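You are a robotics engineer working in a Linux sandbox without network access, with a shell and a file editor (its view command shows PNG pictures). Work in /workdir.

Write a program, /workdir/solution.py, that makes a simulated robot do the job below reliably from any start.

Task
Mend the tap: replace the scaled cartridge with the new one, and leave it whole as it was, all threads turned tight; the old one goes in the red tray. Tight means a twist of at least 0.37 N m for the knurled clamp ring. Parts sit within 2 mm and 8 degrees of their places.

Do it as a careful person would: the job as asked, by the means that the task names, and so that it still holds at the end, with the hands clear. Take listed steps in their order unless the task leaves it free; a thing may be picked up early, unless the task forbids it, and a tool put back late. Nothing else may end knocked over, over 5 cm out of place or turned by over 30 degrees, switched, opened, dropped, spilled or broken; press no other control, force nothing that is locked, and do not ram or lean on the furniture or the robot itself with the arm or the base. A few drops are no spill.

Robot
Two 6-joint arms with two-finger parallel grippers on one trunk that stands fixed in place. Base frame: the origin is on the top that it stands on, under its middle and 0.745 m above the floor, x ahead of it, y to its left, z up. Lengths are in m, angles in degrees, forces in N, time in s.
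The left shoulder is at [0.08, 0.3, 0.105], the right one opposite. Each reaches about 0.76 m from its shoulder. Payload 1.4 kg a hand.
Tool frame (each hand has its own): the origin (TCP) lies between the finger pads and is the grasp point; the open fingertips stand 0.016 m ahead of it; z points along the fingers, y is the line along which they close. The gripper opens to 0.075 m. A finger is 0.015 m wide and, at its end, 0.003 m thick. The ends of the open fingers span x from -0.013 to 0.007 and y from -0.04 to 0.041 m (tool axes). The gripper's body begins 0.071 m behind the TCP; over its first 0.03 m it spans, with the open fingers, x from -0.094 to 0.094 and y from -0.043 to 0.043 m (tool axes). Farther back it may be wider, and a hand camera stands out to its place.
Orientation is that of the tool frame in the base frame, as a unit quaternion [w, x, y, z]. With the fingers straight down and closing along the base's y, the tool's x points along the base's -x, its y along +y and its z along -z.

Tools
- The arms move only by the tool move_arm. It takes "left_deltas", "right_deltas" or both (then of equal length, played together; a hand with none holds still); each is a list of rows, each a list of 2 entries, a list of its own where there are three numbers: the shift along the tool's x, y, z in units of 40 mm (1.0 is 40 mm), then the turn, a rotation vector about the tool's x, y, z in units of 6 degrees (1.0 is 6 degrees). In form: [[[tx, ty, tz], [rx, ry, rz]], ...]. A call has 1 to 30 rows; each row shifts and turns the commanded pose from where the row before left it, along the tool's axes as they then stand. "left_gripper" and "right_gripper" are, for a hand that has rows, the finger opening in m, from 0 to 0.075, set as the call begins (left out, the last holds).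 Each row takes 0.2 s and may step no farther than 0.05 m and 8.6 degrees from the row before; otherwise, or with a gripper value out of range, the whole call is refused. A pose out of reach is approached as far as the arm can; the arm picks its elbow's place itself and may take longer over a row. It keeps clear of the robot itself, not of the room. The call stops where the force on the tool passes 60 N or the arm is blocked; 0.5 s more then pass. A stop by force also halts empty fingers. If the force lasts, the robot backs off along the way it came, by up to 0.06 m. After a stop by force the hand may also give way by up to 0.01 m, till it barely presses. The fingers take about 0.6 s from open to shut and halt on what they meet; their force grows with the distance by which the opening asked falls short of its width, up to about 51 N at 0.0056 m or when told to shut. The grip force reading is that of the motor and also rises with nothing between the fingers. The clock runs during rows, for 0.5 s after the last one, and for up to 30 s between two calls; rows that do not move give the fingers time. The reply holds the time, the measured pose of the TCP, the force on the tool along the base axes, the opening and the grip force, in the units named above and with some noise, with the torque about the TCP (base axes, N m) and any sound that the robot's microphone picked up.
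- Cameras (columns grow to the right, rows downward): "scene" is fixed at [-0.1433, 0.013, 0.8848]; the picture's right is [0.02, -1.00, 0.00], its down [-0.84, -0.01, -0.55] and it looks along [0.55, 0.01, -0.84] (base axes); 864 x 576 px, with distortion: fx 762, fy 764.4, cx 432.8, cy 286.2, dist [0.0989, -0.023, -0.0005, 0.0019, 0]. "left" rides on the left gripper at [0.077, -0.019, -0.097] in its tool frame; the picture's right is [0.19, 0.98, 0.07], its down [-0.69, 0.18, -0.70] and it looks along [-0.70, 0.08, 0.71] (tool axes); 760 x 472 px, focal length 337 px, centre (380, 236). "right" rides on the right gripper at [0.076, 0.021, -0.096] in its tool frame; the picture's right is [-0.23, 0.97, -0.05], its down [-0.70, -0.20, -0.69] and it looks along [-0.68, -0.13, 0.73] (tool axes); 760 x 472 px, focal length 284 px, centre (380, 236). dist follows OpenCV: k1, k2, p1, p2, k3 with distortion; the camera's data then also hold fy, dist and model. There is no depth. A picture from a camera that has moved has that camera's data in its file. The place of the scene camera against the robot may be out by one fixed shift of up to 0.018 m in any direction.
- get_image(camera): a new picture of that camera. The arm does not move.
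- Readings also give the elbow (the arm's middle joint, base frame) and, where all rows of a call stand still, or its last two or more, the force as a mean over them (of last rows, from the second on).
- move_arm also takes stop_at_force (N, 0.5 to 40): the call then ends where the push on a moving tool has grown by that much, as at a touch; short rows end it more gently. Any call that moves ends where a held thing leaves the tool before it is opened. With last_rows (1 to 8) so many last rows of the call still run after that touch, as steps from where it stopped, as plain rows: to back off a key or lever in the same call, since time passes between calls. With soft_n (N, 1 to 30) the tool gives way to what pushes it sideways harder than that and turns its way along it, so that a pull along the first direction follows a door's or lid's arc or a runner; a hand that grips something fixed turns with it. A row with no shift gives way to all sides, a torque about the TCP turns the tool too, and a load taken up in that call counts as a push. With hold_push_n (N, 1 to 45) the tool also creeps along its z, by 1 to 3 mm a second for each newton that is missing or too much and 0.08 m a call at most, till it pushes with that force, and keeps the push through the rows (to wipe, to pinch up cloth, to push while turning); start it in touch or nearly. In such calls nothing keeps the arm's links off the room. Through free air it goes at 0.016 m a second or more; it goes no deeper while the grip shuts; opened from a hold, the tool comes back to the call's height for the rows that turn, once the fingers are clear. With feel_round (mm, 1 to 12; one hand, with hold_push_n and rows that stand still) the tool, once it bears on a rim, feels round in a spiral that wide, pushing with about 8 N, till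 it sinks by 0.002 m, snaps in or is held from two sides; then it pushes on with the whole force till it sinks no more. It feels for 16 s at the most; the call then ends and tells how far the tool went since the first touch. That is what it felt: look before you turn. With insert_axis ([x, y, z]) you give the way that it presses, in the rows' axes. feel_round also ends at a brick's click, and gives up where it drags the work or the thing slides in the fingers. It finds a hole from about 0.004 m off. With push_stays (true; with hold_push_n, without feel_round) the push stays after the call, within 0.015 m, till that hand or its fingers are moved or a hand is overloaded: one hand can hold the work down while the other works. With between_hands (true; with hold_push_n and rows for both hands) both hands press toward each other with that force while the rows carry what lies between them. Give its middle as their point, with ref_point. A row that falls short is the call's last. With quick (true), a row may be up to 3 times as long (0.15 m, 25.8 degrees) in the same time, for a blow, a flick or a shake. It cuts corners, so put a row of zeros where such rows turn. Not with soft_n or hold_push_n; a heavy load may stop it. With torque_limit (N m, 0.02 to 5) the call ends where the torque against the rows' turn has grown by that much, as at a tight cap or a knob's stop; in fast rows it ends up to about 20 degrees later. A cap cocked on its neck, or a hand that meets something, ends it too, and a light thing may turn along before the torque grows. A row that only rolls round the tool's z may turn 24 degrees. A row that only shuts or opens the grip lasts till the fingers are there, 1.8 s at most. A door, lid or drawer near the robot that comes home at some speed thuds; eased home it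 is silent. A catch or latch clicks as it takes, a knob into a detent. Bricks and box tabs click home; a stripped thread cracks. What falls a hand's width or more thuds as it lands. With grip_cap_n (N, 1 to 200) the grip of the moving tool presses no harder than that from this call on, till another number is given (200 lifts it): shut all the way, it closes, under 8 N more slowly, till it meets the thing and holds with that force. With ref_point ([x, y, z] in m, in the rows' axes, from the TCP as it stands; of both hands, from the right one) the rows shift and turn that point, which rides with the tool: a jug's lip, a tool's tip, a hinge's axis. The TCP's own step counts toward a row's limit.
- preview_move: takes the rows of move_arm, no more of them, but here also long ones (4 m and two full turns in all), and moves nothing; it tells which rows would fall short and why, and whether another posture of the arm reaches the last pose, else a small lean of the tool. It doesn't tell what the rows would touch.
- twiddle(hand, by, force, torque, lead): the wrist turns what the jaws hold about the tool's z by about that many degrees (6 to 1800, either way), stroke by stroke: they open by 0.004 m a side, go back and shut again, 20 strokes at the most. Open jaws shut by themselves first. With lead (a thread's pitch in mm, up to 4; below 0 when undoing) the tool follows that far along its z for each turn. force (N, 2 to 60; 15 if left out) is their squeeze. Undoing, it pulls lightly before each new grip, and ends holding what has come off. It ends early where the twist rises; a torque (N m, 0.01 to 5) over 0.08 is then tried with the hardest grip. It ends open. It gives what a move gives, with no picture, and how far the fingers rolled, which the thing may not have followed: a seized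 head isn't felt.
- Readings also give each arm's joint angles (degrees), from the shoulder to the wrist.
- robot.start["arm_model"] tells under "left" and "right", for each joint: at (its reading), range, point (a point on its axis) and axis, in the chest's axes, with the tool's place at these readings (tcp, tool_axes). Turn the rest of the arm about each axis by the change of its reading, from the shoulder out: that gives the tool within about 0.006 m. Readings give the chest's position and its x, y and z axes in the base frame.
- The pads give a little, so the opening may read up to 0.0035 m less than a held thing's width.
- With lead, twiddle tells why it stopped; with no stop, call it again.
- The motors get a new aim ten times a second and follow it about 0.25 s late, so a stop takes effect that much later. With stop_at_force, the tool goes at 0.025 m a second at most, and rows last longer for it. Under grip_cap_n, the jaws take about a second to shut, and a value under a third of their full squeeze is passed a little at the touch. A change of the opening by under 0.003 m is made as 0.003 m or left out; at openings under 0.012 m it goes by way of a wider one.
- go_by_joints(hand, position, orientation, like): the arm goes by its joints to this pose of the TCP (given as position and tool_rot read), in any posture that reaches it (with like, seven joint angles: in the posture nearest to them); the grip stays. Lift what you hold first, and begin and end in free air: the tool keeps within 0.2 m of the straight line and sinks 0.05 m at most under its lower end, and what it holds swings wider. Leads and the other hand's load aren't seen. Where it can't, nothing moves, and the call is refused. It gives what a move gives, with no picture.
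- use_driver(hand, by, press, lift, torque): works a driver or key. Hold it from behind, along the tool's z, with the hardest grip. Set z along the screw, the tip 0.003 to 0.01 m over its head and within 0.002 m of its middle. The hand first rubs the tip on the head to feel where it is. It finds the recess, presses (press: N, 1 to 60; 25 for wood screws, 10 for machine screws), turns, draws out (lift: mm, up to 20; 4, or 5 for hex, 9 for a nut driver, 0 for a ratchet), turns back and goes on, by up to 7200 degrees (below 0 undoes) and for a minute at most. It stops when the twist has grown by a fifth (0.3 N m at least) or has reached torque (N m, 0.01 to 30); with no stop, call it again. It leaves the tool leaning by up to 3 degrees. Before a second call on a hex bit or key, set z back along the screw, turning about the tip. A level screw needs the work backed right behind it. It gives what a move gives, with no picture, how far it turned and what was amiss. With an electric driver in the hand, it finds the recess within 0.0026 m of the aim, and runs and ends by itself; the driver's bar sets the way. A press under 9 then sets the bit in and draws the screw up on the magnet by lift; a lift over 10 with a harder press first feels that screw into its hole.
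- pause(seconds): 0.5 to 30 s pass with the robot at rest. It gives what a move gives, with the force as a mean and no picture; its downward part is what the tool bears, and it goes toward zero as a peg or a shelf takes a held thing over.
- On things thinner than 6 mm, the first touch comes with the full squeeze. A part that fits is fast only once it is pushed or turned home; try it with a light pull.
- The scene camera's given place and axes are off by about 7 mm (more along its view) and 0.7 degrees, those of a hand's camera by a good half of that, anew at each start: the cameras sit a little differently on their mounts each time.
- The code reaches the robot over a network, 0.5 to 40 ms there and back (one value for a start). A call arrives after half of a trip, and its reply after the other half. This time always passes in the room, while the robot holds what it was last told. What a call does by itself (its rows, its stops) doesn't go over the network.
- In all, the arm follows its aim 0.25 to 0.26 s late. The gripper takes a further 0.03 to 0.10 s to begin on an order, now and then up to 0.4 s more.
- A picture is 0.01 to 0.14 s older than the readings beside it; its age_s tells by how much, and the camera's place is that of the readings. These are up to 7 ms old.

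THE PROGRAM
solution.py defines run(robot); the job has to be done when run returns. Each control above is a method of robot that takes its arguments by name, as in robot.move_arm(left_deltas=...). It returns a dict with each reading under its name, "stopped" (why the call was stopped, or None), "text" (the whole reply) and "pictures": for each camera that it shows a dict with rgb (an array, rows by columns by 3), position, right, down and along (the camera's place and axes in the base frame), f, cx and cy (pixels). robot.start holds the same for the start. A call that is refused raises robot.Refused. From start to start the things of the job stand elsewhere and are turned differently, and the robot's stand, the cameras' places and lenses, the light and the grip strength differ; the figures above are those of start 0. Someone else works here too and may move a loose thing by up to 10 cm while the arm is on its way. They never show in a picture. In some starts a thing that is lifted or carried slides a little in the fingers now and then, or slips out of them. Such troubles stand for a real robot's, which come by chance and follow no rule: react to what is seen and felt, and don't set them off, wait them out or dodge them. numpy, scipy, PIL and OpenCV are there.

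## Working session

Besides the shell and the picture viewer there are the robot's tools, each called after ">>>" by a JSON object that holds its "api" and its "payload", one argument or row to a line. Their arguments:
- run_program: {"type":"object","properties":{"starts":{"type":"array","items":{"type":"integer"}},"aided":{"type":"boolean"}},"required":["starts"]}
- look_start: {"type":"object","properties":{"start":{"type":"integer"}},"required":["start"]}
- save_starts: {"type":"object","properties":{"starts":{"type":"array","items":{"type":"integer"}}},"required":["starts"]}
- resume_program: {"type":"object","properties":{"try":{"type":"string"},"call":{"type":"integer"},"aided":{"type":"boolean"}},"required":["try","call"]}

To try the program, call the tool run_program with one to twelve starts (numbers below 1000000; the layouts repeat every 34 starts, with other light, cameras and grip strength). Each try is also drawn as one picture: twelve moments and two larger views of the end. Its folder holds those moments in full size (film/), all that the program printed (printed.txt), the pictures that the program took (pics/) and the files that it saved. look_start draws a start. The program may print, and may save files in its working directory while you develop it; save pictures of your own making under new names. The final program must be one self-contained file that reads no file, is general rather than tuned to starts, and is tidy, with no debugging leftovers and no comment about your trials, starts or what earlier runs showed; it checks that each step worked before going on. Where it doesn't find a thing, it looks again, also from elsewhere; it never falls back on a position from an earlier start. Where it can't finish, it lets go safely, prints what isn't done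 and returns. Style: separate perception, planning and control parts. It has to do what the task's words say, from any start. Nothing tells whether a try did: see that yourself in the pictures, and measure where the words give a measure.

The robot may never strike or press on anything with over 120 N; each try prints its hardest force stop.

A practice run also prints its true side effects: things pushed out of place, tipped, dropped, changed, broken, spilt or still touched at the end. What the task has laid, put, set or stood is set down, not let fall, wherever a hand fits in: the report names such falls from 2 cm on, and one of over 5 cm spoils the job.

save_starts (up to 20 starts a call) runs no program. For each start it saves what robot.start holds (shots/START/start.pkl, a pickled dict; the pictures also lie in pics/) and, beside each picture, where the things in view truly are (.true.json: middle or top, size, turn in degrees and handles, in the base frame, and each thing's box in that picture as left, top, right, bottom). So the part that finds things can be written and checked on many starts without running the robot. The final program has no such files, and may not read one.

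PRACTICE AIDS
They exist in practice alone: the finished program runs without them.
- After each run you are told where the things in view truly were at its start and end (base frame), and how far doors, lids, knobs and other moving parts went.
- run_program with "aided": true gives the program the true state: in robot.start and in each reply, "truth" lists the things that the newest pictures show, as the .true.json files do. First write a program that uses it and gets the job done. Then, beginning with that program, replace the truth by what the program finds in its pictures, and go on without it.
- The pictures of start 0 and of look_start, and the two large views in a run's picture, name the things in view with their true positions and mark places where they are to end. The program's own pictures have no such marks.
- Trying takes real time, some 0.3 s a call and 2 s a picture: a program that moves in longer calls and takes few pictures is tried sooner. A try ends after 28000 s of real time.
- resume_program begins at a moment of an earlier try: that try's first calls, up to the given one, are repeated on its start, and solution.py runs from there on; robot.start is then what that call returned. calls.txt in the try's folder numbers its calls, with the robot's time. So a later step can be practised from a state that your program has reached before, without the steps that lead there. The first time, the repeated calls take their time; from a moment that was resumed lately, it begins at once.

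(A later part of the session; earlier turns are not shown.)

```bash
cd /workdir && cat src/g_eyes.py
```

```text
# ======================================================================================
# Perception, part 3: following and finding things in one picture
# ======================================================================================

class View:
    """One picture, read with the help of what is believed, and adding to it."""
    ENOUGH_POINTS, PLENTY_OF_POINTS, SURE = 40, 80, 0.29

    def __init__(self, world, name, data):
        self.world, self.camera, self.picture, self.confirmed = world, world.cameras[name], Picture(data), set()
        hand = self.camera.parent
        if hand:
            hand.note(self.picture.given @ inverse(hand.given_mount), hand.joints)

    def shape(self, thing):
        """The solids of a thing and of its seated parts, with their poses in its frame."""
        return [(solid, member.within(thing)) for member in self.world.members(thing) for solid in member.model.solids]

    def others(self, thing):
        """The solids of everything else that is known, with their poses in the camera frame."""
        from_base, members = inverse(self.camera.place), self.world.members(thing)
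        solids = [(solid, from_base @ other.place) for other in self.world.things
                  if other not in members and self.world.known(other) for solid in other.model.bulk]
        for hand in self.world.hands:
            solids += [(solid, from_base @ hand.place) for solid in hand_solids(hand.opening)]
            balls = list(zip(*hand.balls()))
            balls = balls[:len(hand.bulk.trunk)] if hand.camera is self.camera else balls
            solids += [(Ball(middle, radius), from_base) for middle, radius in balls if radius > 10 * MM]
        return solids

    def screens(self, thing, T, spare=0.05):
        """The solids that may hide a thing which is at T in the camera frame."""
        def cone(solid, place):
            middle = apply(place @ solid.frame, solid.centre)
            return unit(middle), np.arcsin(min(solid.radius / length(middle), 1))

        rays, widths = map(np.array, zip(*(cone(solid, T @ own) for solid, own in self.shape(thing))))
        return [screen for screen, (ray, width) in ((screen, cone(*screen)) for screen in self.others(thing))
                if (np.arccos(np.clip(rays @ ray, -1, 1)) < widths + width + spare).any()]

    def scene(self, thing, T):
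        shape, screens = self.shape(thing), self.screens(thing, T)
        return Scene(self.picture, lambda numbers: [(solid, T @ nudge(numbers) @ own) for solid, own in shape], screens)

    def prior(self, thing, seen):
        """The doubt about where a thing is seen, with what the model and the lens may be off by."""
        distance, roughness = length(seen.pose[:3, 3]) / MM, thing.model.roughness
        along_ray = swing(UP, inverse(seen.pose)[:3, 3])
        shifts = np.array([0.0007, 0.0007, 0.004]) * distance
        turns = 0.15 + 0.1 * distance / (thing.model.size / MM + 30)
        return self.world.filter.spread(seen) + doubt(shifts * roughness, turns * roughness, along_ray)

    def check_mount(self):
        """Finds how a hand's camera sits, from the fingers in its picture."""
        seen = self.camera.parent.seen_from(self.camera)
        solids, prior = hand_solids(self.camera.parent.opening, 1.0), self.world.filter.spread(seen) + doubt(0.15, 0.1)
        fit = best_fit(Scene(self.picture, lambda numbers: [(s, seen.pose @ nudge(numbers)) for s in solids]), prior)
        if fit.support > 0.25:
            self.world.filter.update(seen, prior, fit.numbers, fit.covariance)

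    def upset(self, thing):
        """How a thing may have been moved unseen: by a slide in the fingers, or by a push on the table."""
        if thing.parent in self.world.hands:
            return doubt((3, 0.3, 4), (1, 7, 1.5), inverse(thing.pose))
        if thing.parent is self.world.tap:
            return doubt((1, 1, 4), 3)
        return doubt((9, 9, 2), (1, 1, 7), pose(matrix=thing.place[:3, :3].T))

    def follow(self, thing, needed=0.28):
        """Refines a thing's pose. Tells whether it is there, or None if too little of it would show."""
        seen = thing.seen_from(self.camera)
        scene, prior, upset = self.scene(thing, seen.pose), self.prior(thing, seen), self.upset(thing)
        shown = len(scene.outline(np.zeros(6)).index)
        if shown < self.ENOUGH_POINTS:
            return None
        fit, moved = best_fit(scene, prior, 2), best_fit(scene, prior + upset)
        was_moved = moved.merit > 1.15 * fit.merit + 4 and moved.support > 1.1 * fit.support
        if shown < self.PLENTY_OF_POINTS and (was_moved or fit.support < needed):
            return None
        if was_moved:
            fit, prior = moved, prior + upset
        if fit.support < needed:
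            return False
        if was_moved:
            thing.loosen(upset)
        self.world.filter.update(seen, prior, fit.numbers, fit.covariance)
        self.confirmed.add(thing)
        return True

    def unexplained(self, thing):
        """The same view, without the arms and without the edges of the known things other than this one."""
        for other in self.world.things:
            if other.parent is self.world.table and other is not thing and other not in self.confirmed:
                self.follow(other)
        from_base, view = inverse(self.camera.place), copy.copy(self)
        balls = [(apply(T, solid.centre), solid.radius + 6 * MM) for solid, T in self.others(thing)
                 if isinstance(solid, Ball)]
        for other in filter(self.world.known, self.world.things):
            if other not in self.world.members(thing):
                outline = Outline(self.picture, [(solid, from_base @ other.place) for solid in other.model.solids])
                balls += [(point, min(1 + other.model.roughness, 5.5) * MM) for point in outline.points]
        view.picture = self.picture.without(*map(np.array, zip(*balls)))
        return view

    def hints(self, thing, clue, near, radius, dismissed, count=4):
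        """Positions on the table where the picture has a patch like the clue that no known thing explains."""
        (colour, size, middle), cell = clue, 4 * MM
        x, y = np.meshgrid(np.arange(0.0, 0.72, cell), np.arange(-0.5, 0.76, cell), indexing="ij")
        grid = np.dstack([x, y, 0 * x + self.world.table.position[2]])
        distance = length((grid - near)[..., :2])
        if isinstance(thing.model, Part):
            grid[..., 2] = self.world.floor(grid)
        points = apply(inverse(self.camera.place), grid + UP * middle[2])
        pixels = self.picture.project(points)
        shown = self.picture.shows(pixels) & (points[..., 2] > 0.03) & (distance < radius + size + 0.1)
        if isinstance(thing.model, Part):
            height = self.camera.position[2] - grid[shown][:, 2:] - 2 * MM
            screens = self.others(thing) + [(solid, inverse(self.camera.place)) for solid in MAST]
            shown[shown] = ~hidden(points[shown] * height / (height - middle[2] + 2 * MM), screens)
            shown = ndimage.binary_erosion(shown)
        if colour:
            value = tint(self.picture.sample(pixels), colour)
        else:
            value = length(self.picture.sample(pixels, self.picture.field(None, 1.5)))

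        def blurred(image, radius):
            return cv2.GaussianBlur((image * shown).astype(np.float32), (0, 0), radius / cell)

        around = blurred(value, size + 0.04) / (blurred(1.0, size + 0.04) + 1e-3)
        contrast = blurred(value - around, 0.55 * size) / np.sqrt(blurred(1.0, 0.55 * size) + 0.05)
        peaks = (contrast == ndimage.maximum_filter(contrast, int(1.5 * size / cell) + 3)) & (contrast > 0.015)
        peaks &= np.all([distance < radius, *(length((grid - spot)[..., :2]) > 1.2 * size for spot in dismissed),
                         self.world.from_trunk(grid) > 0.3 * size], 0)
        return list(grid[peaks][np.argsort(-(contrast * np.exp(-2 * (distance / radius) ** 2))[peaks])[:count]])

    def scan(self, thing, clue, hint, attitudes):
        """For each attitude, the pose around a hint at which the thing's outline lies best on edges, with its score."""
        (_, size, middle), from_base, eye = clue, inverse(self.camera.place), self.camera.position
        ray, span = hint + UP * middle[2] - eye, 0.7 * size + 8 * MM
        pixel = length(ray) / self.picture.focal[0]
        steps = np.linspace(-span, span, int(np.clip(span / pixel / 1.4, 7, 25)))
        blur = max(2.0, round((steps[1] - steps[0]) / pixel * 0.7))
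        moves = np.array([(x, y, 0) for x in steps for y in steps])
        shape, screens, found = self.shape(thing), self.screens(thing, from_base @ pose(hint)), []
        for attitude in attitudes:
            place = attitude @ pose(-middle)
            place = pose(eye + ray * (hint[2] - thing.model.lowest(place) - eye[2]) / ray[2]) @ place
            outline = Outline(self.picture, [(solid, from_base @ place @ own) for solid, own in shape], screens)
            chosen = np.arange(len(outline.index))[::len(outline.index) // 130 + 1]
            if len(outline.index) >= self.ENOUGH_POINTS:
                pixels = self.picture.project(outline.points[chosen] + (moves @ from_base[:3, :3].T)[:, None])
                scores = outline.all_round(outline.rough_scores(pixels, chosen, blur) * blur, chosen)
                found.append((scores.max() * len(chosen) / (len(chosen) + 20), pose(moves[scores.argmax()]) @ place))
        return sorted(found, key=lambda item: -item[0])

    def judge(self, thing, guess):
        """Fits a thing around a guess. Gives how sure that find is, its pose, and how many edges it explains."""
        standing = tilt(guess) < DEG
        self.world.stand(thing, guess, doubt((4, 4, 1.5), (0.3, 0.3, 6)) if standing else doubt(6, 10))
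        seen = thing.seen_from(self.camera)
        near_ray = doubt((4, 4, 40), 20, swing(UP, inverse(seen.pose)[:3, 3]))
        scene = self.scene(thing, seen.pose)
        fit = best_fit(scene, inverse(inverse(self.prior(thing, seen)) + inverse(near_ray)), 2)
        whole = sum(len(rows) for rows in edge_rows(scene.solids(fit.numbers))) * 0.25
        sureness = fit.all_round * min(1, fit.count / whole) ** 0.5
        if standing:
            return sureness, guess @ turn(z=fit.numbers[5]), fit.merit
        return 0.93 * sureness, guess @ nudge(fit.numbers), fit.merit

    def search(self, thing, near, radius, dismissed=(), upright=False):
        """Looks for a thing around a position, or with no radius right there. Gives the surest find."""
        model, world, before, loose = thing.model, self.world, thing.place, isinstance(thing.model, Part)
        if radius > 2 * model.size:
            leads = [(clue, hint) for clue in model.clues for hint in self.hints(thing, clue, near, radius, dismissed)]
        else:
            steps, floor = {-0.6 * radius, 0, 0.6 * radius}, world.floor(near) if loose else world.table.position[2]
            leads = [(model.clues[0], np.r_[near[:2] + (x, y), floor]) for x in steps for y in steps]
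        finds = [(0.0, before, 0.0)]
        for level, each, most in ((True, 2, 7), (False, 6, 10))[:2 - upright]:
            attitudes = [attitude for attitude in model.attitudes() if (tilt(attitude) < DEG) == level]
            guesses = [guess for lead in leads for guess in self.scan(thing, *lead, attitudes)[:each]]
            finds += [self.judge(thing, guess) for _, guess in sorted(guesses, key=lambda item: -item[0])[:most]]
        if loose and not upright:
            best, spins = max(finds, key=lambda find: find[0])[1], range(-60, 61, 12) if model.period else [0]
            finds += [self.judge(thing, best @ turn(z=spin * DEG)) for spin in spins]
        thing.parent, thing.pose = None, before
        enough = np.inf if loose else max(self.SURE, 0.72 * max(find[0] for find in finds))
        return max(finds, key=lambda find: (min(find[0], enough), find[2]))[:2]

    def spot(self, thing, near, radius, **options):
        """Searches for a thing, notes where it is, and tells whether it was found."""
        world = self.world
        sureness, place = self.unexplained(thing).search(thing, near, radius, **options)
        if sureness < self.SURE:
            return False
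        world.stand(thing, place, doubt(8, 6) if tilt(place) > DEG else doubt((20, 20, 0.7), (0.2, 0.2, 6)))
        if not self.follow(thing):
            thing.lose()
        return world.known(thing)

    def spot_leaflet(self):
        """The leaflet, which the arms have to keep clear of, stands behind the tap and the spares."""
        leaflet, fronts = self.world.leaflet, np.array([self.world.tap.position, self.world.grey_tray.position])
        if self.spot(leaflet, fronts.mean(0) + [0.23, 0, 0], 0.22):
            if apply(inverse(leaflet.place), fronts)[:, 1].max() > -0.11:
                leaflet.lose()

    def spot_on_tap(self, part):
        """Tells whether a lost part hangs on the tap, and if so notes how."""
        tap, before, view, finds = self.world.tap, part.place, self.unexplained(part), []
        for perch, slack in part.model.perches(heading(part.within(tap))):
            part.attach(tap, perch, doubt((slack, slack, 3), 1 + 2 * slack, pose(part.model.middle)))
            seen = part.seen_from(self.camera)
            fit = best_fit(view.scene(part, seen.pose), self.prior(part, seen), 2)
            finds.append((fit.all_round * fit.count / (fit.count + 15), part.pose @ nudge(fit.numbers)))
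        sureness, there = max(finds, key=lambda find: find[0])
        part.attach(tap, there, doubt(2, 3))
        if sureness < self.SURE or not self.follow(part):
            part.parent, part.pose = None, before
        return self.world.known(part)

    def key_scores(self, part, headings):
        """How well the picture bears out each heading of a standing cartridge, by its stem and its lug."""
        T = part.within(self.camera)
        body, *marks = part.model.solids
        screens, scores = self.screens(part, T) + [(body, T)], []
        for angle in headings - heading(part.place):
            outline = Outline(self.picture, [(solid, T @ turn(z=angle)) for solid in marks], screens)
            if not len(outline.index):
                return np.zeros(len(headings))
            outline.search(3)
            agreement = np.minimum((outline.score * np.exp(-0.5 * (outline.found / 1.3) ** 2)).max(1), 1)
            scores.append(np.sum(agreement - 0.25))
        return np.array(scores)
```

```bash
cd /workdir && cat src/j_job.py
```

```text
# ======================================================================================
# Skills, part 1: moving about and looking
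# ======================================================================================

MIDDLE = np.array([0.32, 0.1, 0.0])  # of the space that both arms reach


class Missing(Trouble):
    """A thing is not where it was believed to be."""

    def __init__(self, thing):
        super().__init__("the " + thing.name + " is not where it was")
        self.thing = thing


class Looking:
    def __init__(self, robot):
        self.robot, self.world = robot, World(robot.start)
        self.plan, self.tap = Planner(self.world), self.world.tap
        self.arms = []
        self.arms += [Arm(robot, self.world, hand, self.arms) for hand in self.world.hands]
        self.left, self.right = self.arms
        self.holding_tap, self.holding_joints = False, None

    def travel(self, arm, target, opening=OPEN):
        """Goes to a pose along a clear way; what the hand carries stays in its fingers."""
        opening = None if self.world.held_by(arm.hand) else opening
        arm.move(self.plan.route(arm.hand, target, opening), FAST, opening=opening)

    def rest(self, *arms):
        """Takes arms out of the way."""
        for arm in arms:
            if arm is self.right and self.holding_tap:
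                self.holding_tap = False
                arm.relax()
                arm.hand.strain()
                arm.toward(raised(arm.hand.place, 0.015) @ shift(z=-0.05))
            if length(self.plan.rest(arm.hand)[:3, 3] - arm.hand.position) > 0.03:
                self.travel(arm, self.plan.rest(arm.hand))

    def view(self, name):
        return View(self.world, name, self.robot.get_image(camera=name)["pictures"][name])

    def look(self, arm, *needed, also=()):
        """Takes a picture with a hand's camera and follows things in it; the needed ones must be there."""
        view = self.view(arm.side)
        for thing in needed:
            if view.follow(thing) is False:
                raise Missing(thing)
        for thing in filter(self.world.known, also):
            view.follow(thing)
        return view

    def outlooks(self, near):
        """Pictures of the table, at first around a position, from more and more places."""
        self.rest(self.right, self.left)
        yield self.view("scene")
        for point, arm in itertools.product((near, MIDDLE + [0, 0.2, 0], MIDDLE - [0, 0.2, 0]), self.arms):
            self.rest(self.right, self.left)
            try:
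                outlook = self.plan.viewpoint(arm.hand, point * [1, 1, 0], 0.38, (0, 12, 24))
            except Unreachable:
                continue
            self.travel(arm, outlook)
            yield self.view(arm.side)
            yield self.view("scene")

    def close_ups(self, arm, thing):
        """Close pictures of a thing, each from another side."""
        earlier = []
        for _ in range(4):
            self.travel(arm, self.plan.close_up(arm.hand, thing, earlier))
            earlier.append(unit(thing.middle - arm.hand.camera.position))
            yield self.view(arm.side)

    def inspect(self, thing):
        """Looks closely at a find until two pictures agree on how it lies, and tells whether they did."""
        on_tap, misses, finds = thing.parent is self.tap, 0, []
        arm, other = sorted(self.arms, key=lambda arm: 0 if on_tap else length(thing.middle - arm.chain.foot))
        self.rest(other)
        for view in self.close_ups(arm, thing):
            if not (view.spot_on_tap(thing) if on_tap else view.spot(thing, thing.middle, 0)):
                misses += 1
            elif any(length(thing.middle - spot) < 0.01 and thing.place[:3, 2] @ axis > 0.97 for spot, axis in finds):
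                return True
            else:
                finds.append((thing.middle, thing.place[:3, 2]))
            if misses > 1 + bool(finds):
                break
        thing.lose()
        return False

    def seek(self, thing, near, radius):
        """Looks for a thing around a position."""
        if isinstance(thing.model, Part) and length((self.tap.position - near)[:2]) < 0.05:
            thing.attach(self.tap, shift(z=thing.model.seat) @ turn(z=heading(thing.within(self.tap))), doubt(5, 5))
            if self.inspect(thing):
                return
        dismissed = []
        for count, view in enumerate(self.outlooks(near)):
            if view.spot(thing, near, radius + 0.05 * count, dismissed=dismissed):
                with contextlib.suppress(Unreachable):
                    if self.inspect(thing):
                        return
                dismissed.append(thing.middle)
        thing.parent, thing.pose = None, pose(near)
        raise Trouble("the " + thing.name + " cannot be found")

    def survey(self):
        """Finds the things, and learns how the cameras sit and how far off the arms' readings are."""
        world, confirmed = self.world, set()
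        for arm in self.arms:
            self.view(arm.side).check_mount()
        for _ in range(2):
            view = self.view("scene")
            for thing in (self.tap, world.grey_tray, world.red_tray):
                if not world.known(thing):
                    view.spot(thing, MIDDLE, 1.0)
            self.rest(self.right, self.left)
        for thing in (self.tap, world.grey_tray):
            if not world.known(thing):
                self.seek(thing, MIDDLE, 1.0)
        view = self.view("scene")
        view.spot_leaflet()
        view.spot(world.new, world.grey_tray.position, 0.2, upright=True)
        loose = (world.grey_tray, world.red_tray, world.new)
        for arm in self.arms:
            self.travel(arm, self.plan.viewpoint(arm.hand, self.tap.position + UP * 0.07, 0.32, (12, 24, 36),
                                                 self.plan.on_tap()))
            view = self.look(arm, self.tap, also=[*loose, world.leaflet])
            view.check_mount()
            confirmed |= view.confirmed
            if not world.known(world.leaflet):
                view.spot_leaflet()
        for thing in loose:
            if thing not in confirmed:
                self.seek(thing, MIDDLE, 1.0)

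    def find_key(self, part):
        """Finds which way the lug of a standing cartridge points, looking from as many sides as that takes."""
        headings, scores = np.arange(0, 360, 4) * DEG, 0
        for view in self.close_ups(self.left, part):
            if view.follow(part) is False:
                raise Missing(part)
            scores += view.key_scores(part, headings)
            best = headings[np.argmax(scores)]
            part.pose = part.pose @ turn(z=best - heading(part.place))
            part.loosen(doubt(0, (0, 0, 2)))
            if scores.max() - scores[np.abs(wrap(headings - best)) > 25 * DEG].max() > 12:
                return


# ======================================================================================
# Skills, part 2: picking up and putting down
# ======================================================================================

class Handling(Looking):
    def close_on(self, arm, part, grip):
        """Shuts the fingers, which draw the part to their middle and square it up."""
        arm.fingers(0.0)
        if not arm.holds(part):
            arm.release(part)
            raise Trouble("the fingers did not get hold of the " + part.name) if part.seated else Missing(part)
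        held, pads = part.within(arm.hand), part.model.tips + 8 * MM
        if part.makeshift:
            held = nudge(as_six(held @ grip) * [1, 0, 1, 0, 1, 0]) @ inverse(grip)
        else:
            direction, lean = part.model.squared(bearing(-inverse(held)[:3, 0])), np.arctan2(-held[0, 2], -held[2, 2])
            held = pose(apply(held, UP * pads) * [1, 0, 1]) @ inverse(leaning(direction, lean)) @ shift(z=-pads)
        self.world.hold(arm.hand, part, held)

    def grasp(self, arm, part, choose_grip):
        """Closes in on a part, starting anew whenever it turns out to be elsewhere, and takes hold of it."""
        guide = self.tap if part.seated else part
        for _ in range(6):
            grip, part.makeshift = choose_grip(arm.hand, part)
            self.travel(arm, lookout(part.place @ grip))
            self.look(arm, guide)
            if not arm.is_over(lookout(part.place @ grip), 12 * MM):
                continue
            arm.settle(lookout(part.place @ grip), 4 * MM)
            arm.slide(drawn(part.place @ grip, 16 * MM), opening=part.width + 0.025)
            self.look(arm, guide)
            if arm.is_over(drawn(part.place @ grip, 16 * MM), 6 * MM):
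                arm.slide(part.place @ grip)
                arm.settle(part.place @ grip, 1.5 * MM)
                if length((part.place @ grip)[:3, 3] - arm.hand.position) < 5 * MM:
                    return self.close_on(arm, part, grip)
                arm.hand.troubled.append(arm.hand.joints)
            arm.toward(drawn(arm.hand.place, 35 * MM))
        raise Trouble("the fingers cannot get round the " + part.name) if part.seated else Missing(part)

    def pick_up(self, part, arms, choose_grip):
        """Takes a loose part with the first of two arms that can grip it properly, or else anyhow. Gives that arm."""
        for arm in arms:
            if part.parent is arm.hand:
                return arm
        for arm in (arms[0], *arms):
            if arm is self.right:
                self.rest(self.right, self.left)
            if self.plan.can_pick(arm.hand, part):
                break
            self.rest(self.right)
        else:
            arm = min(arms, key=lambda arm: self.plan.makeshift(arm.hand, part)[0])
            choose_grip = self.plan.grip_anyhow
        self.grasp(arm, part, choose_grip)
        arm.rise(45 * MM if part.makeshift else 25 * MM)
        return arm

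    def set_down(self, arm, part, place, tray=None):
        """Puts a held part down at a place on the table or in a tray."""
        world = self.world
        guide = tray or world.grey_tray
        spot = inverse(guide.place) @ place

        def target():
            return world.resting(part, guide.place @ spot) @ inverse(part.pose)

        self.travel(arm, raised(target(), 45 * MM))
        self.look(arm, *[tray] * bool(tray), also=[part] if tray else [guide, part])
        arm.slide(raised(target(), 7 * MM))
        if not arm.touch_down(target()):
            raise Trouble("nothing was felt under the " + part.name)
        there = part.place if tilt(place) > 60 * DEG else pose(part.position) @ turn(z=heading(part.place))
        settling = doubt(3, 4) if part.makeshift else doubt((1, 1, 0.5), (0.2, 0.2, 2))
        world.stand(part, world.resting(part, there), settling, inherited=(1, 1, 0, 0, 0, 1))
        arm.release(part)
        arm.back_off()
        if part.makeshift and not self.inspect(part):
            raise Missing(part)
        self.look(arm, part)

    def park(self, arm, part, taker):
        self.set_down(arm, part, self.plan.parking(arm.hand, part, taker.hand))


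# ======================================================================================
# Skills, part 3: work on the tap, which the right hand holds down
# ======================================================================================

class Fitting(Handling):
    HOLD_FORCE, TWIST_HOLD_FORCE, PULL_FORCE = 24.0, 31.0, 38.0
    TIGHT = 0.64  # N m; well above what is asked, since the joints' friction takes a part of it

    def press_tap(self, force=HOLD_FORCE):
        """Presses on the tap's plate, less hard if the robot takes its arm for blocked."""
        for share in (1, 0.85, 0.7):
            with contextlib.suppress(Stopped):
                self.right.bear([self.holding_joints], -share * force * UP)
                break
        self.world.right.strain()
        self.tap.loosen(doubt((0.7, 0.7, 0), (0, 0, 0.7)))

    def hold_tap(self):
        """The right hand presses the tap's plate to the table, and stays so."""
        arm = self.right
        for _ in range(4):
            if self.holding_tap:
                return self.press_tap()
            spot = inverse(self.tap.place) @ self.plan.hold(arm.hand)
            far, near = raised(spot, 20 * MM) @ shift(z=-70 * MM), raised(spot, 8 * MM) @ shift(z=-8 * MM)
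            self.travel(arm, self.tap.place @ far, 0.0)
            self.look(arm, self.tap)
            if arm.is_over(self.tap.place @ far, 15 * MM):
                arm.slide(self.tap.place @ near)
                self.holding_tap = True
                self.look(arm, self.tap)
                if not arm.touch_down(self.tap.place @ spot, 13 * MM):
                    break
                self.holding_joints = arm.hand.joints
        raise Missing(self.tap)

    def look_from_both_sides(self, part):
        self.look(self.left, self.tap, also=[part])
        self.look(self.right, also=[self.tap, part])

    def rise_of(self, part):
        return part.within(self.tap)[2, 3] - part.model.seat

    def over_seat(self, part, angle, rise, aside=np.eye(4)):
        """The tool's pose with a held part so far above its seat."""
        return self.tap.place @ shift(z=part.model.seat + rise) @ turn(z=angle) @ aside @ inverse(part.pose)

    # ---- parts that slide ----

    def pull_off(self, part):
        """Pulls a held part straight up, a little harder whenever it does not come."""
        arm, start, first, force = self.left, self.world.left.place, self.rise_of(part), 4.0
        while self.rise_of(part) < part.model.travel + 3 * MM:
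            if force > self.PULL_FORCE:
                self.let_go_on_tap(part)
                raise Trouble("the " + part.name + " does not come off")
            before = self.rise_of(part)
            arm.bear(arm.line(raised(start, before - first)), force=force * UP)
            force = max(force + 3.0 - 0.3 * (self.rise_of(part) - before) / MM, 4.0)
        arm.toward(raised(start, part.model.lift + 15 * MM - first))
        self.look(arm, self.tap, also=[part])

    def line_up(self, part, angle):
        """Brings a held part over its seat, just short of where it begins to fit."""
        arm, model = self.left, part.model
        self.travel(arm, self.over_seat(part, angle, model.lift + 14 * MM))
        self.look(arm, self.tap, also=[part])
        arm.settle(self.over_seat(part, angle, model.lift + 10 * MM), 4 * MM)
        for _ in range(3):
            arm.slide(self.over_seat(part, angle, model.travel + 4 * MM))
            self.look(arm, self.tap, also=[part])
            if length(part.within(self.tap)[:2, 3]) < 2 * MM:
                break
        arm.settle(self.over_seat(part, angle, model.travel + 3 * MM), 0.6 * MM)

    def start_on(self, part, angle):
        """Lowers a part until it has begun to fit. If it lands on the rim, it is tipped and drawn over that."""
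        arm, rim, tip = self.left, part.model.travel, (-5 if part is self.world.new else 5) * DEG

        def lower(side, rise, offset, share, down, drag=0.0):
< truncated lines 320-344 >
....line(*(axis @ turn(z=angle * DEG) @ inverse(axis) @ target for angle in wiggle))
            arm.bear(way, -force * UP, (0.008, 3 * DEG))
            if "snap" in arm.heard:
                return
            stalls = stalls + 1 if self.rise_of(part) > before - 3 * MM else 0
            force += 4.0 if stalls else 0.0

    def snap_home(self, part):
        """Presses on top of a part with the fingertips, which cannot slide off there, until it is heard to snap."""
        arm, on_top = self.left, self.plan.press(part)
        self.travel(arm, self.tap.place @ raised(on_top, 12 * MM), part.model.crown[1] * MM)
        self.look(arm, self.tap)
        arm.settle(self.tap.place @ raised(on_top, 5 * MM), 1 * MM)
        with contextlib.suppress(Stopped):
            for force in (3, 16, 22, 28, 34, 40, 45, 50):
                if "snap" not in arm.heard:
                    arm.bear(arm.line(self.tap.place @ on_top), -force * UP, (0.008, 3 * DEG))
        arm.relax()
        arm.back_off()
        self.look_from_both_sides(part)
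        if "snap" not in arm.heard:
            raise Trouble("the " + part.name + " does not snap into place")

    def let_go_on_tap(self, part):
        """Opens the fingers round a part that the tap guides, and looks how it sits."""
        self.left.relax()
        there = shift(z=part.model.seat + max(self.rise_of(part), 0)) @ turn(z=heading(part.within(self.tap)))
        part.attach(self.tap, there, doubt((0.7, 0.7, 3), (1, 1, 2.5)))
        self.left.release(part)
        self.left.back_off()
        self.look_from_both_sides(part)

    def confirm_seated(self, part):
        there = part.within(self.tap)
        if (self.rise_of(part) > 2.2 * MM or length(there[:2, 3]) > 2.5 * MM or tilt(there) > 4 * DEG
                or (part.model.period and abs(heading(there)) > 6 * DEG)):
            raise Trouble("the " + part.name + " does not sit in its place")
        self.world.seat(part)

    # ---- the clamp ring ----

    def ring_grip(self, direction, lean, rise):
        return self.tap.place @ shift(z=RING.seat + rise) @ RING.grip(direction, lean)

    def hand_direction(self, near):
        """The left hand's direction against the tap, within half a turn of a given one."""
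        return near + wrap(bearing(-self.world.left.within(self.tap)[:3, 0]) - near)

    def ring_arc(self, last, lean, rise, end_rise):
        first = self.hand_direction(last)
        return self.left.through([self.ring_grip(first + share * (last - first), lean, rise + share * (end_rise - rise))
                                  for share in np.linspace(0, 1, 25)[1:]])

    def reach_ring(self, direction, lean, rise):
        self.travel(self.left, lookout(self.ring_grip(direction, lean, rise)))
        self.look(self.left, self.tap)
        self.left.settle(lookout(self.ring_grip(direction, lean, rise)), 4 * MM)
        self.left.slide(self.ring_grip(direction, lean, rise + 10 * MM))

    def grip_ring(self, direction, lean, rise, force=200):
        """Swings the open hand round the ring and grips it anew."""
        arm, ring = self.left, self.world.ring
        ring.attach(self.tap, shift(z=RING.seat + rise), doubt((0.2, 0.2, 1), 0.3))
        ring.makeshift = None
        arm.move(self.ring_arc(direction, lean, rise + 3 * MM, rise), FAST)
        self.look(arm, self.tap, also=[ring])
        arm.settle(self.ring_grip(direction, lean, rise), 1.5 * MM)
        arm.fingers(0.0, force)
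        if not arm.holds(ring):
            arm.release(ring)
            raise Trouble("the fingers did not get hold of the clamp ring")

    def twist_ring(self, twist):
        """Twists the gripped ring more and more, following it as it gives, and tells whether it stood that.

        It did if it came to rest under the twist, or if most of the twist lasted while the whole tap crept along.
        """
        arm, start, axis = self.left, self.world.left.place, pose(self.tap.position)
        angles, felt = [0.0], []
        self.press_tap(self.TWIST_HOLD_FORCE)
        for count, share in enumerate(np.minimum(0.4 + 0.2 * np.arange(10), 1)):
            target = axis @ turn(z=angles[-1] + np.sign(twist) * 0.3 * DEG) @ inverse(axis) @ start
            arm.bear(arm.line(target), twist=share * twist)
            angles.append(heading(arm.hand.place @ inverse(start)))
            felt.append(arm.twist() / twist)
            at_rest = count > 3 and abs(angles[-1] - angles[-2]) < 0.7 * DEG and np.mean(felt[-2:]) > 0.75
            stood = at_rest or (count > 5 and np.mean(felt[3:]) > 0.84 - 0.022 * count)
            if stood or abs(angles[-1]) > 30 * DEG or (count > 3 and np.mean(felt[-3:]) < 0.25):
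                break
        arm.relax()
        self.press_tap()
        return stood

    def free_ring(self, direction, lean, rise):
        """Loosens a tight ring with a firm twist. One caught at the start of its thread is turned in a little."""
        self.left.release(self.world.ring)
        self.press_tap()
        self.grip_ring(direction, lean, rise)
        if self.rise_of(self.world.ring) > THREAD_LENGTH / 2:
            self.left.wind(self.ring_arc(direction - 50 * DEG, lean, rise, rise), 0.3)
        elif self.twist_ring(self.TIGHT):
            self.twist_ring(1.3 * self.TIGHT)

    def unscrew_ring(self):
        """Turns the ring stroke by stroke, and tries after each whether it lifts."""
        arm, ring = self.left, self.world.ring
        lean, low, high = self.plan.stroke()
        middle, rise = (low + high) / 2, np.clip(self.rise_of(ring), 0, THREAD_LENGTH)
        self.reach_ring(middle, lean, rise)
        for _ in range(int(7 * 2 * np.pi / (high - low))):
            self.grip_ring(low, lean, rise)
            end_rise = min(rise + (high - low) * THREAD_LEAD, THREAD_LENGTH)
            stuck = arm.wind(self.ring_arc(high, lean, rise, end_rise), 0.3)
            rise, start = min(rise + (self.hand_direction(middle) - low) * THREAD_LEAD, THREAD_LENGTH), arm.hand.place
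            if stuck:
                self.free_ring(middle, lean, rise)
            elif rise > 0.6 * THREAD_LENGTH:
                arm.bear(arm.line(raised(start, 5 * MM)), 2.5 * UP)
                if arm.hand.position[2] > start[2, 3] + 4.5 * MM:
                    self.world.hold(arm.hand, ring, inverse(RING.grip(high, lean)))
                    arm.move(self.ring_arc(middle, lean, rise + 12 * MM, RING.lift + 12 * MM), FAST)
                    return self.look(arm, self.tap, also=[ring])
            arm.release(ring)
        raise Trouble("the clamp ring does not come off")

    def screw_on_ring(self):
        """Runs the ring down with a light grip until it is snug, then tightens it. Tells whether it went home."""
        arm, ring = self.left, self.world.ring
        lean, low, high = self.plan.stroke()
        middle, rise = (low + high) / 2, np.clip(self.rise_of(ring), 0, THREAD_LENGTH)
        self.reach_ring(middle, lean, rise)
        for _ in range(int(6 * 2 * np.pi / (high - low))):
            self.grip_ring(high, lean, rise, 22)
            end_rise = max(rise - (high - low) * THREAD_LEAD, 0)
            snug = arm.wind(self.ring_arc(low, lean, rise, end_rise), 0.2, -1.5 * UP)
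            rise = max(rise - (high - self.hand_direction(middle)) * THREAD_LEAD, 0)
            arm.release(ring)
            if snug:
                self.press_tap()
                self.grip_ring(middle, lean, rise)
                home = self.rise_of(ring) < THREAD_LENGTH / 2
                stood = self.twist_ring(-self.TIGHT if home else -self.TIGHT / 2)
                arm.release(ring)
                if stood:
                    arm.back_off()
                    self.look_from_both_sides(ring)
                    return home
        return False


# ======================================================================================
# The job: each step goes on from whatever state it finds, so that it can be tried again
# ======================================================================================

class Job(Fitting):
    TRIES = 8

    def is_on_thread(self, part):
        return (part is self.world.ring and part.parent is self.tap and tilt(part.place) < Planner.UPRIGHT
                and self.rise_of(part) < THREAD_LENGTH + 3 * MM)

    def take_off(self, part):
        if part.parent is not self.tap:
            return
        self.hold_tap()
        if self.is_on_thread(part):
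            return self.unscrew_ring()
        upright = tilt(part.place) < Planner.UPRIGHT
        self.grasp(self.left, part, self.plan.grip_to_remove if upright else self.plan.grip_anyhow)
        self.pull_off(part)

    def put_aside(self, part):
        self.take_off(part)
        if part.parent is self.world.left:
            self.park(self.left, part, self.left)

    def discard(self, part):
        """Stands a part in the red tray; if the left hand cannot reach that, it leaves the part for the right one."""
        world, tray = self.world, self.world.red_tray
        self.take_off(part)
        for _ in range(4):
            if part.parent is world.table and world.inside(tray, part.position) > 0.018:
                return
            arm = self.pick_up(part, (self.right, self.left), self.plan.grip_to_remove)
            self.rest(*(other for other in self.arms if other is not arm))
            place = self.plan.tray_spot(arm.hand, part, self.holding_joints)
            if place is None:
                self.park(arm, part, self.right)
            else:
                self.set_down(arm, part, place, tray)
        raise Trouble("the " + part.name + " is not in the red tray")

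    def confirm_discarded(self, part):
        """Looks whether a part is still in the red tray, and otherwise puts it there again."""
        if part.parent is self.world.table and self.world.inside(self.world.red_tray, part.position) > 0:
            self.rest(self.right, self.left)
            self.travel(self.right, self.plan.close_up(self.world.right, part, []))
            self.look(self.right, self.world.red_tray, part)
        self.discard(part)

    def fetch(self, part):
        """Gets a part into the left hand so that it can go on the tap, and tells how it is to be turned there."""
        def choose_grip(hand, _):
            if part is self.world.new and hand is self.world.left:
                self.find_key(part)
            return self.plan.grip_to_fit(hand, part)

        for _ in range(7):
            arm = self.pick_up(part, self.arms, choose_grip)
            angle = self.plan.fitting_turn(part)
            if angle is not None:
                return angle
            self.park(arm, part, self.left)
        raise Trouble("the " + part.name + " cannot be held so that it fits")

    def put_on(self, part):
        """Slides a part on to the tap. If it is there already, it went on amiss and first comes off again."""
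        if part.parent is self.tap:
            self.put_aside(part)
        angle = self.fetch(part)
        if not self.holding_tap and self.world.left.position[1] < self.tap.position[1] + 0.05:
            self.rest(self.left)
        self.hold_tap()
        self.line_up(part, angle)
        self.left.heard = ""
        self.start_on(part, angle)
        self.push_home(part)
        self.let_go_on_tap(part)
        if part.model.crown and "snap" not in self.left.heard and self.rise_of(part) < 5 * MM:
            self.snap_home(part)

    def push_on(self, part):
        self.put_on(part)
        self.confirm_seated(part)

    def screw_on(self, ring):
        if not self.is_on_thread(ring):
            self.put_on(ring)
        self.hold_tap()
        if not (self.is_on_thread(ring) and self.screw_on_ring()):
            self.put_aside(ring)
            raise Trouble("the clamp ring does not run down its thread")
        self.confirm_seated(ring)

    def steps(self):
        world = self.world
        return [("find the tap, the trays and the new cartridge", self.survey),
                ("take off the lever", self.put_aside, world.lever),
                ("take off the dome", self.put_aside, world.dome),
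                ("unscrew the clamp ring", self.put_aside, world.ring),
                ("move the old cartridge to the red tray", self.discard, world.old),
                ("fit the new cartridge", self.push_on, world.new),
                ("screw the clamp ring tight", self.screw_on, world.ring),
                ("put on the dome", self.push_on, world.dome),
                ("put on the lever", self.push_on, world.lever),
                ("check that the old cartridge is still in the red tray", self.confirm_discarded, world.old)]

    def get_clear(self):
        """Takes the working hands up and away from whatever they were at."""
        for arm in self.arms:
            part = self.world.held_by(arm.hand)
            if part and length(part.within(self.tap)[:2, 3]) < 0.015 and self.rise_of(part) < part.model.lift:
                self.hold_tap()
                self.pull_off(part)
            elif not (arm is self.right and self.holding_tap) and self.plan.is_hemmed_in(arm.hand):
                if not part and arm.is_gripping():
                    arm.fingers(arm.hand.opening + 0.02)
                arm.rise(35 * MM)

    def recover(self, trouble):
        thing, hand = getattr(trouble, "thing", None), getattr(trouble, "hand", self.world.left)
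        if not thing:
            hand.troubled.append(hand.joints)
        self.get_clear()
        self.rest(self.right, self.left)
        if thing:
            self.seek(thing, thing.position, 0.25)

    def attempt(self, action, *arguments):
        """Does a step. After a mishap, things are put in order and the step is tried again."""
        pending = []
        for _ in range(self.TRIES):
            try:
                while pending:
                    self.recover(pending[-1])
                    pending.pop()
                return action(*arguments)
            except Trouble as trouble:
                print("Trouble:", trouble)
                pending.append(trouble)
        raise pending[-1]

    def withdraw(self):
        """Puts down what the hands still hold, and takes them away."""
        for arm in self.arms:
            part = self.world.held_by(arm.hand)
            if part:
                with contextlib.suppress(Trouble, self.robot.Refused):
                    self.get_clear()
                    self.park(arm, part, arm)
        for arm in self.arms:
            with contextlib.suppress(Trouble, self.robot.Refused):
                self.rest(arm)


def run(robot):
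    job = Job(robot)
    steps = job.steps()
    try:
        while steps:
            job.attempt(*steps[0][1:])
            steps.pop(0)
        print("The tap is mended.")
    except (Trouble, robot.Refused) as trouble:
        print("Stopped:", trouble)
        print("Not done:", "; ".join(step[0] for step in steps))
    job.withdraw()
```

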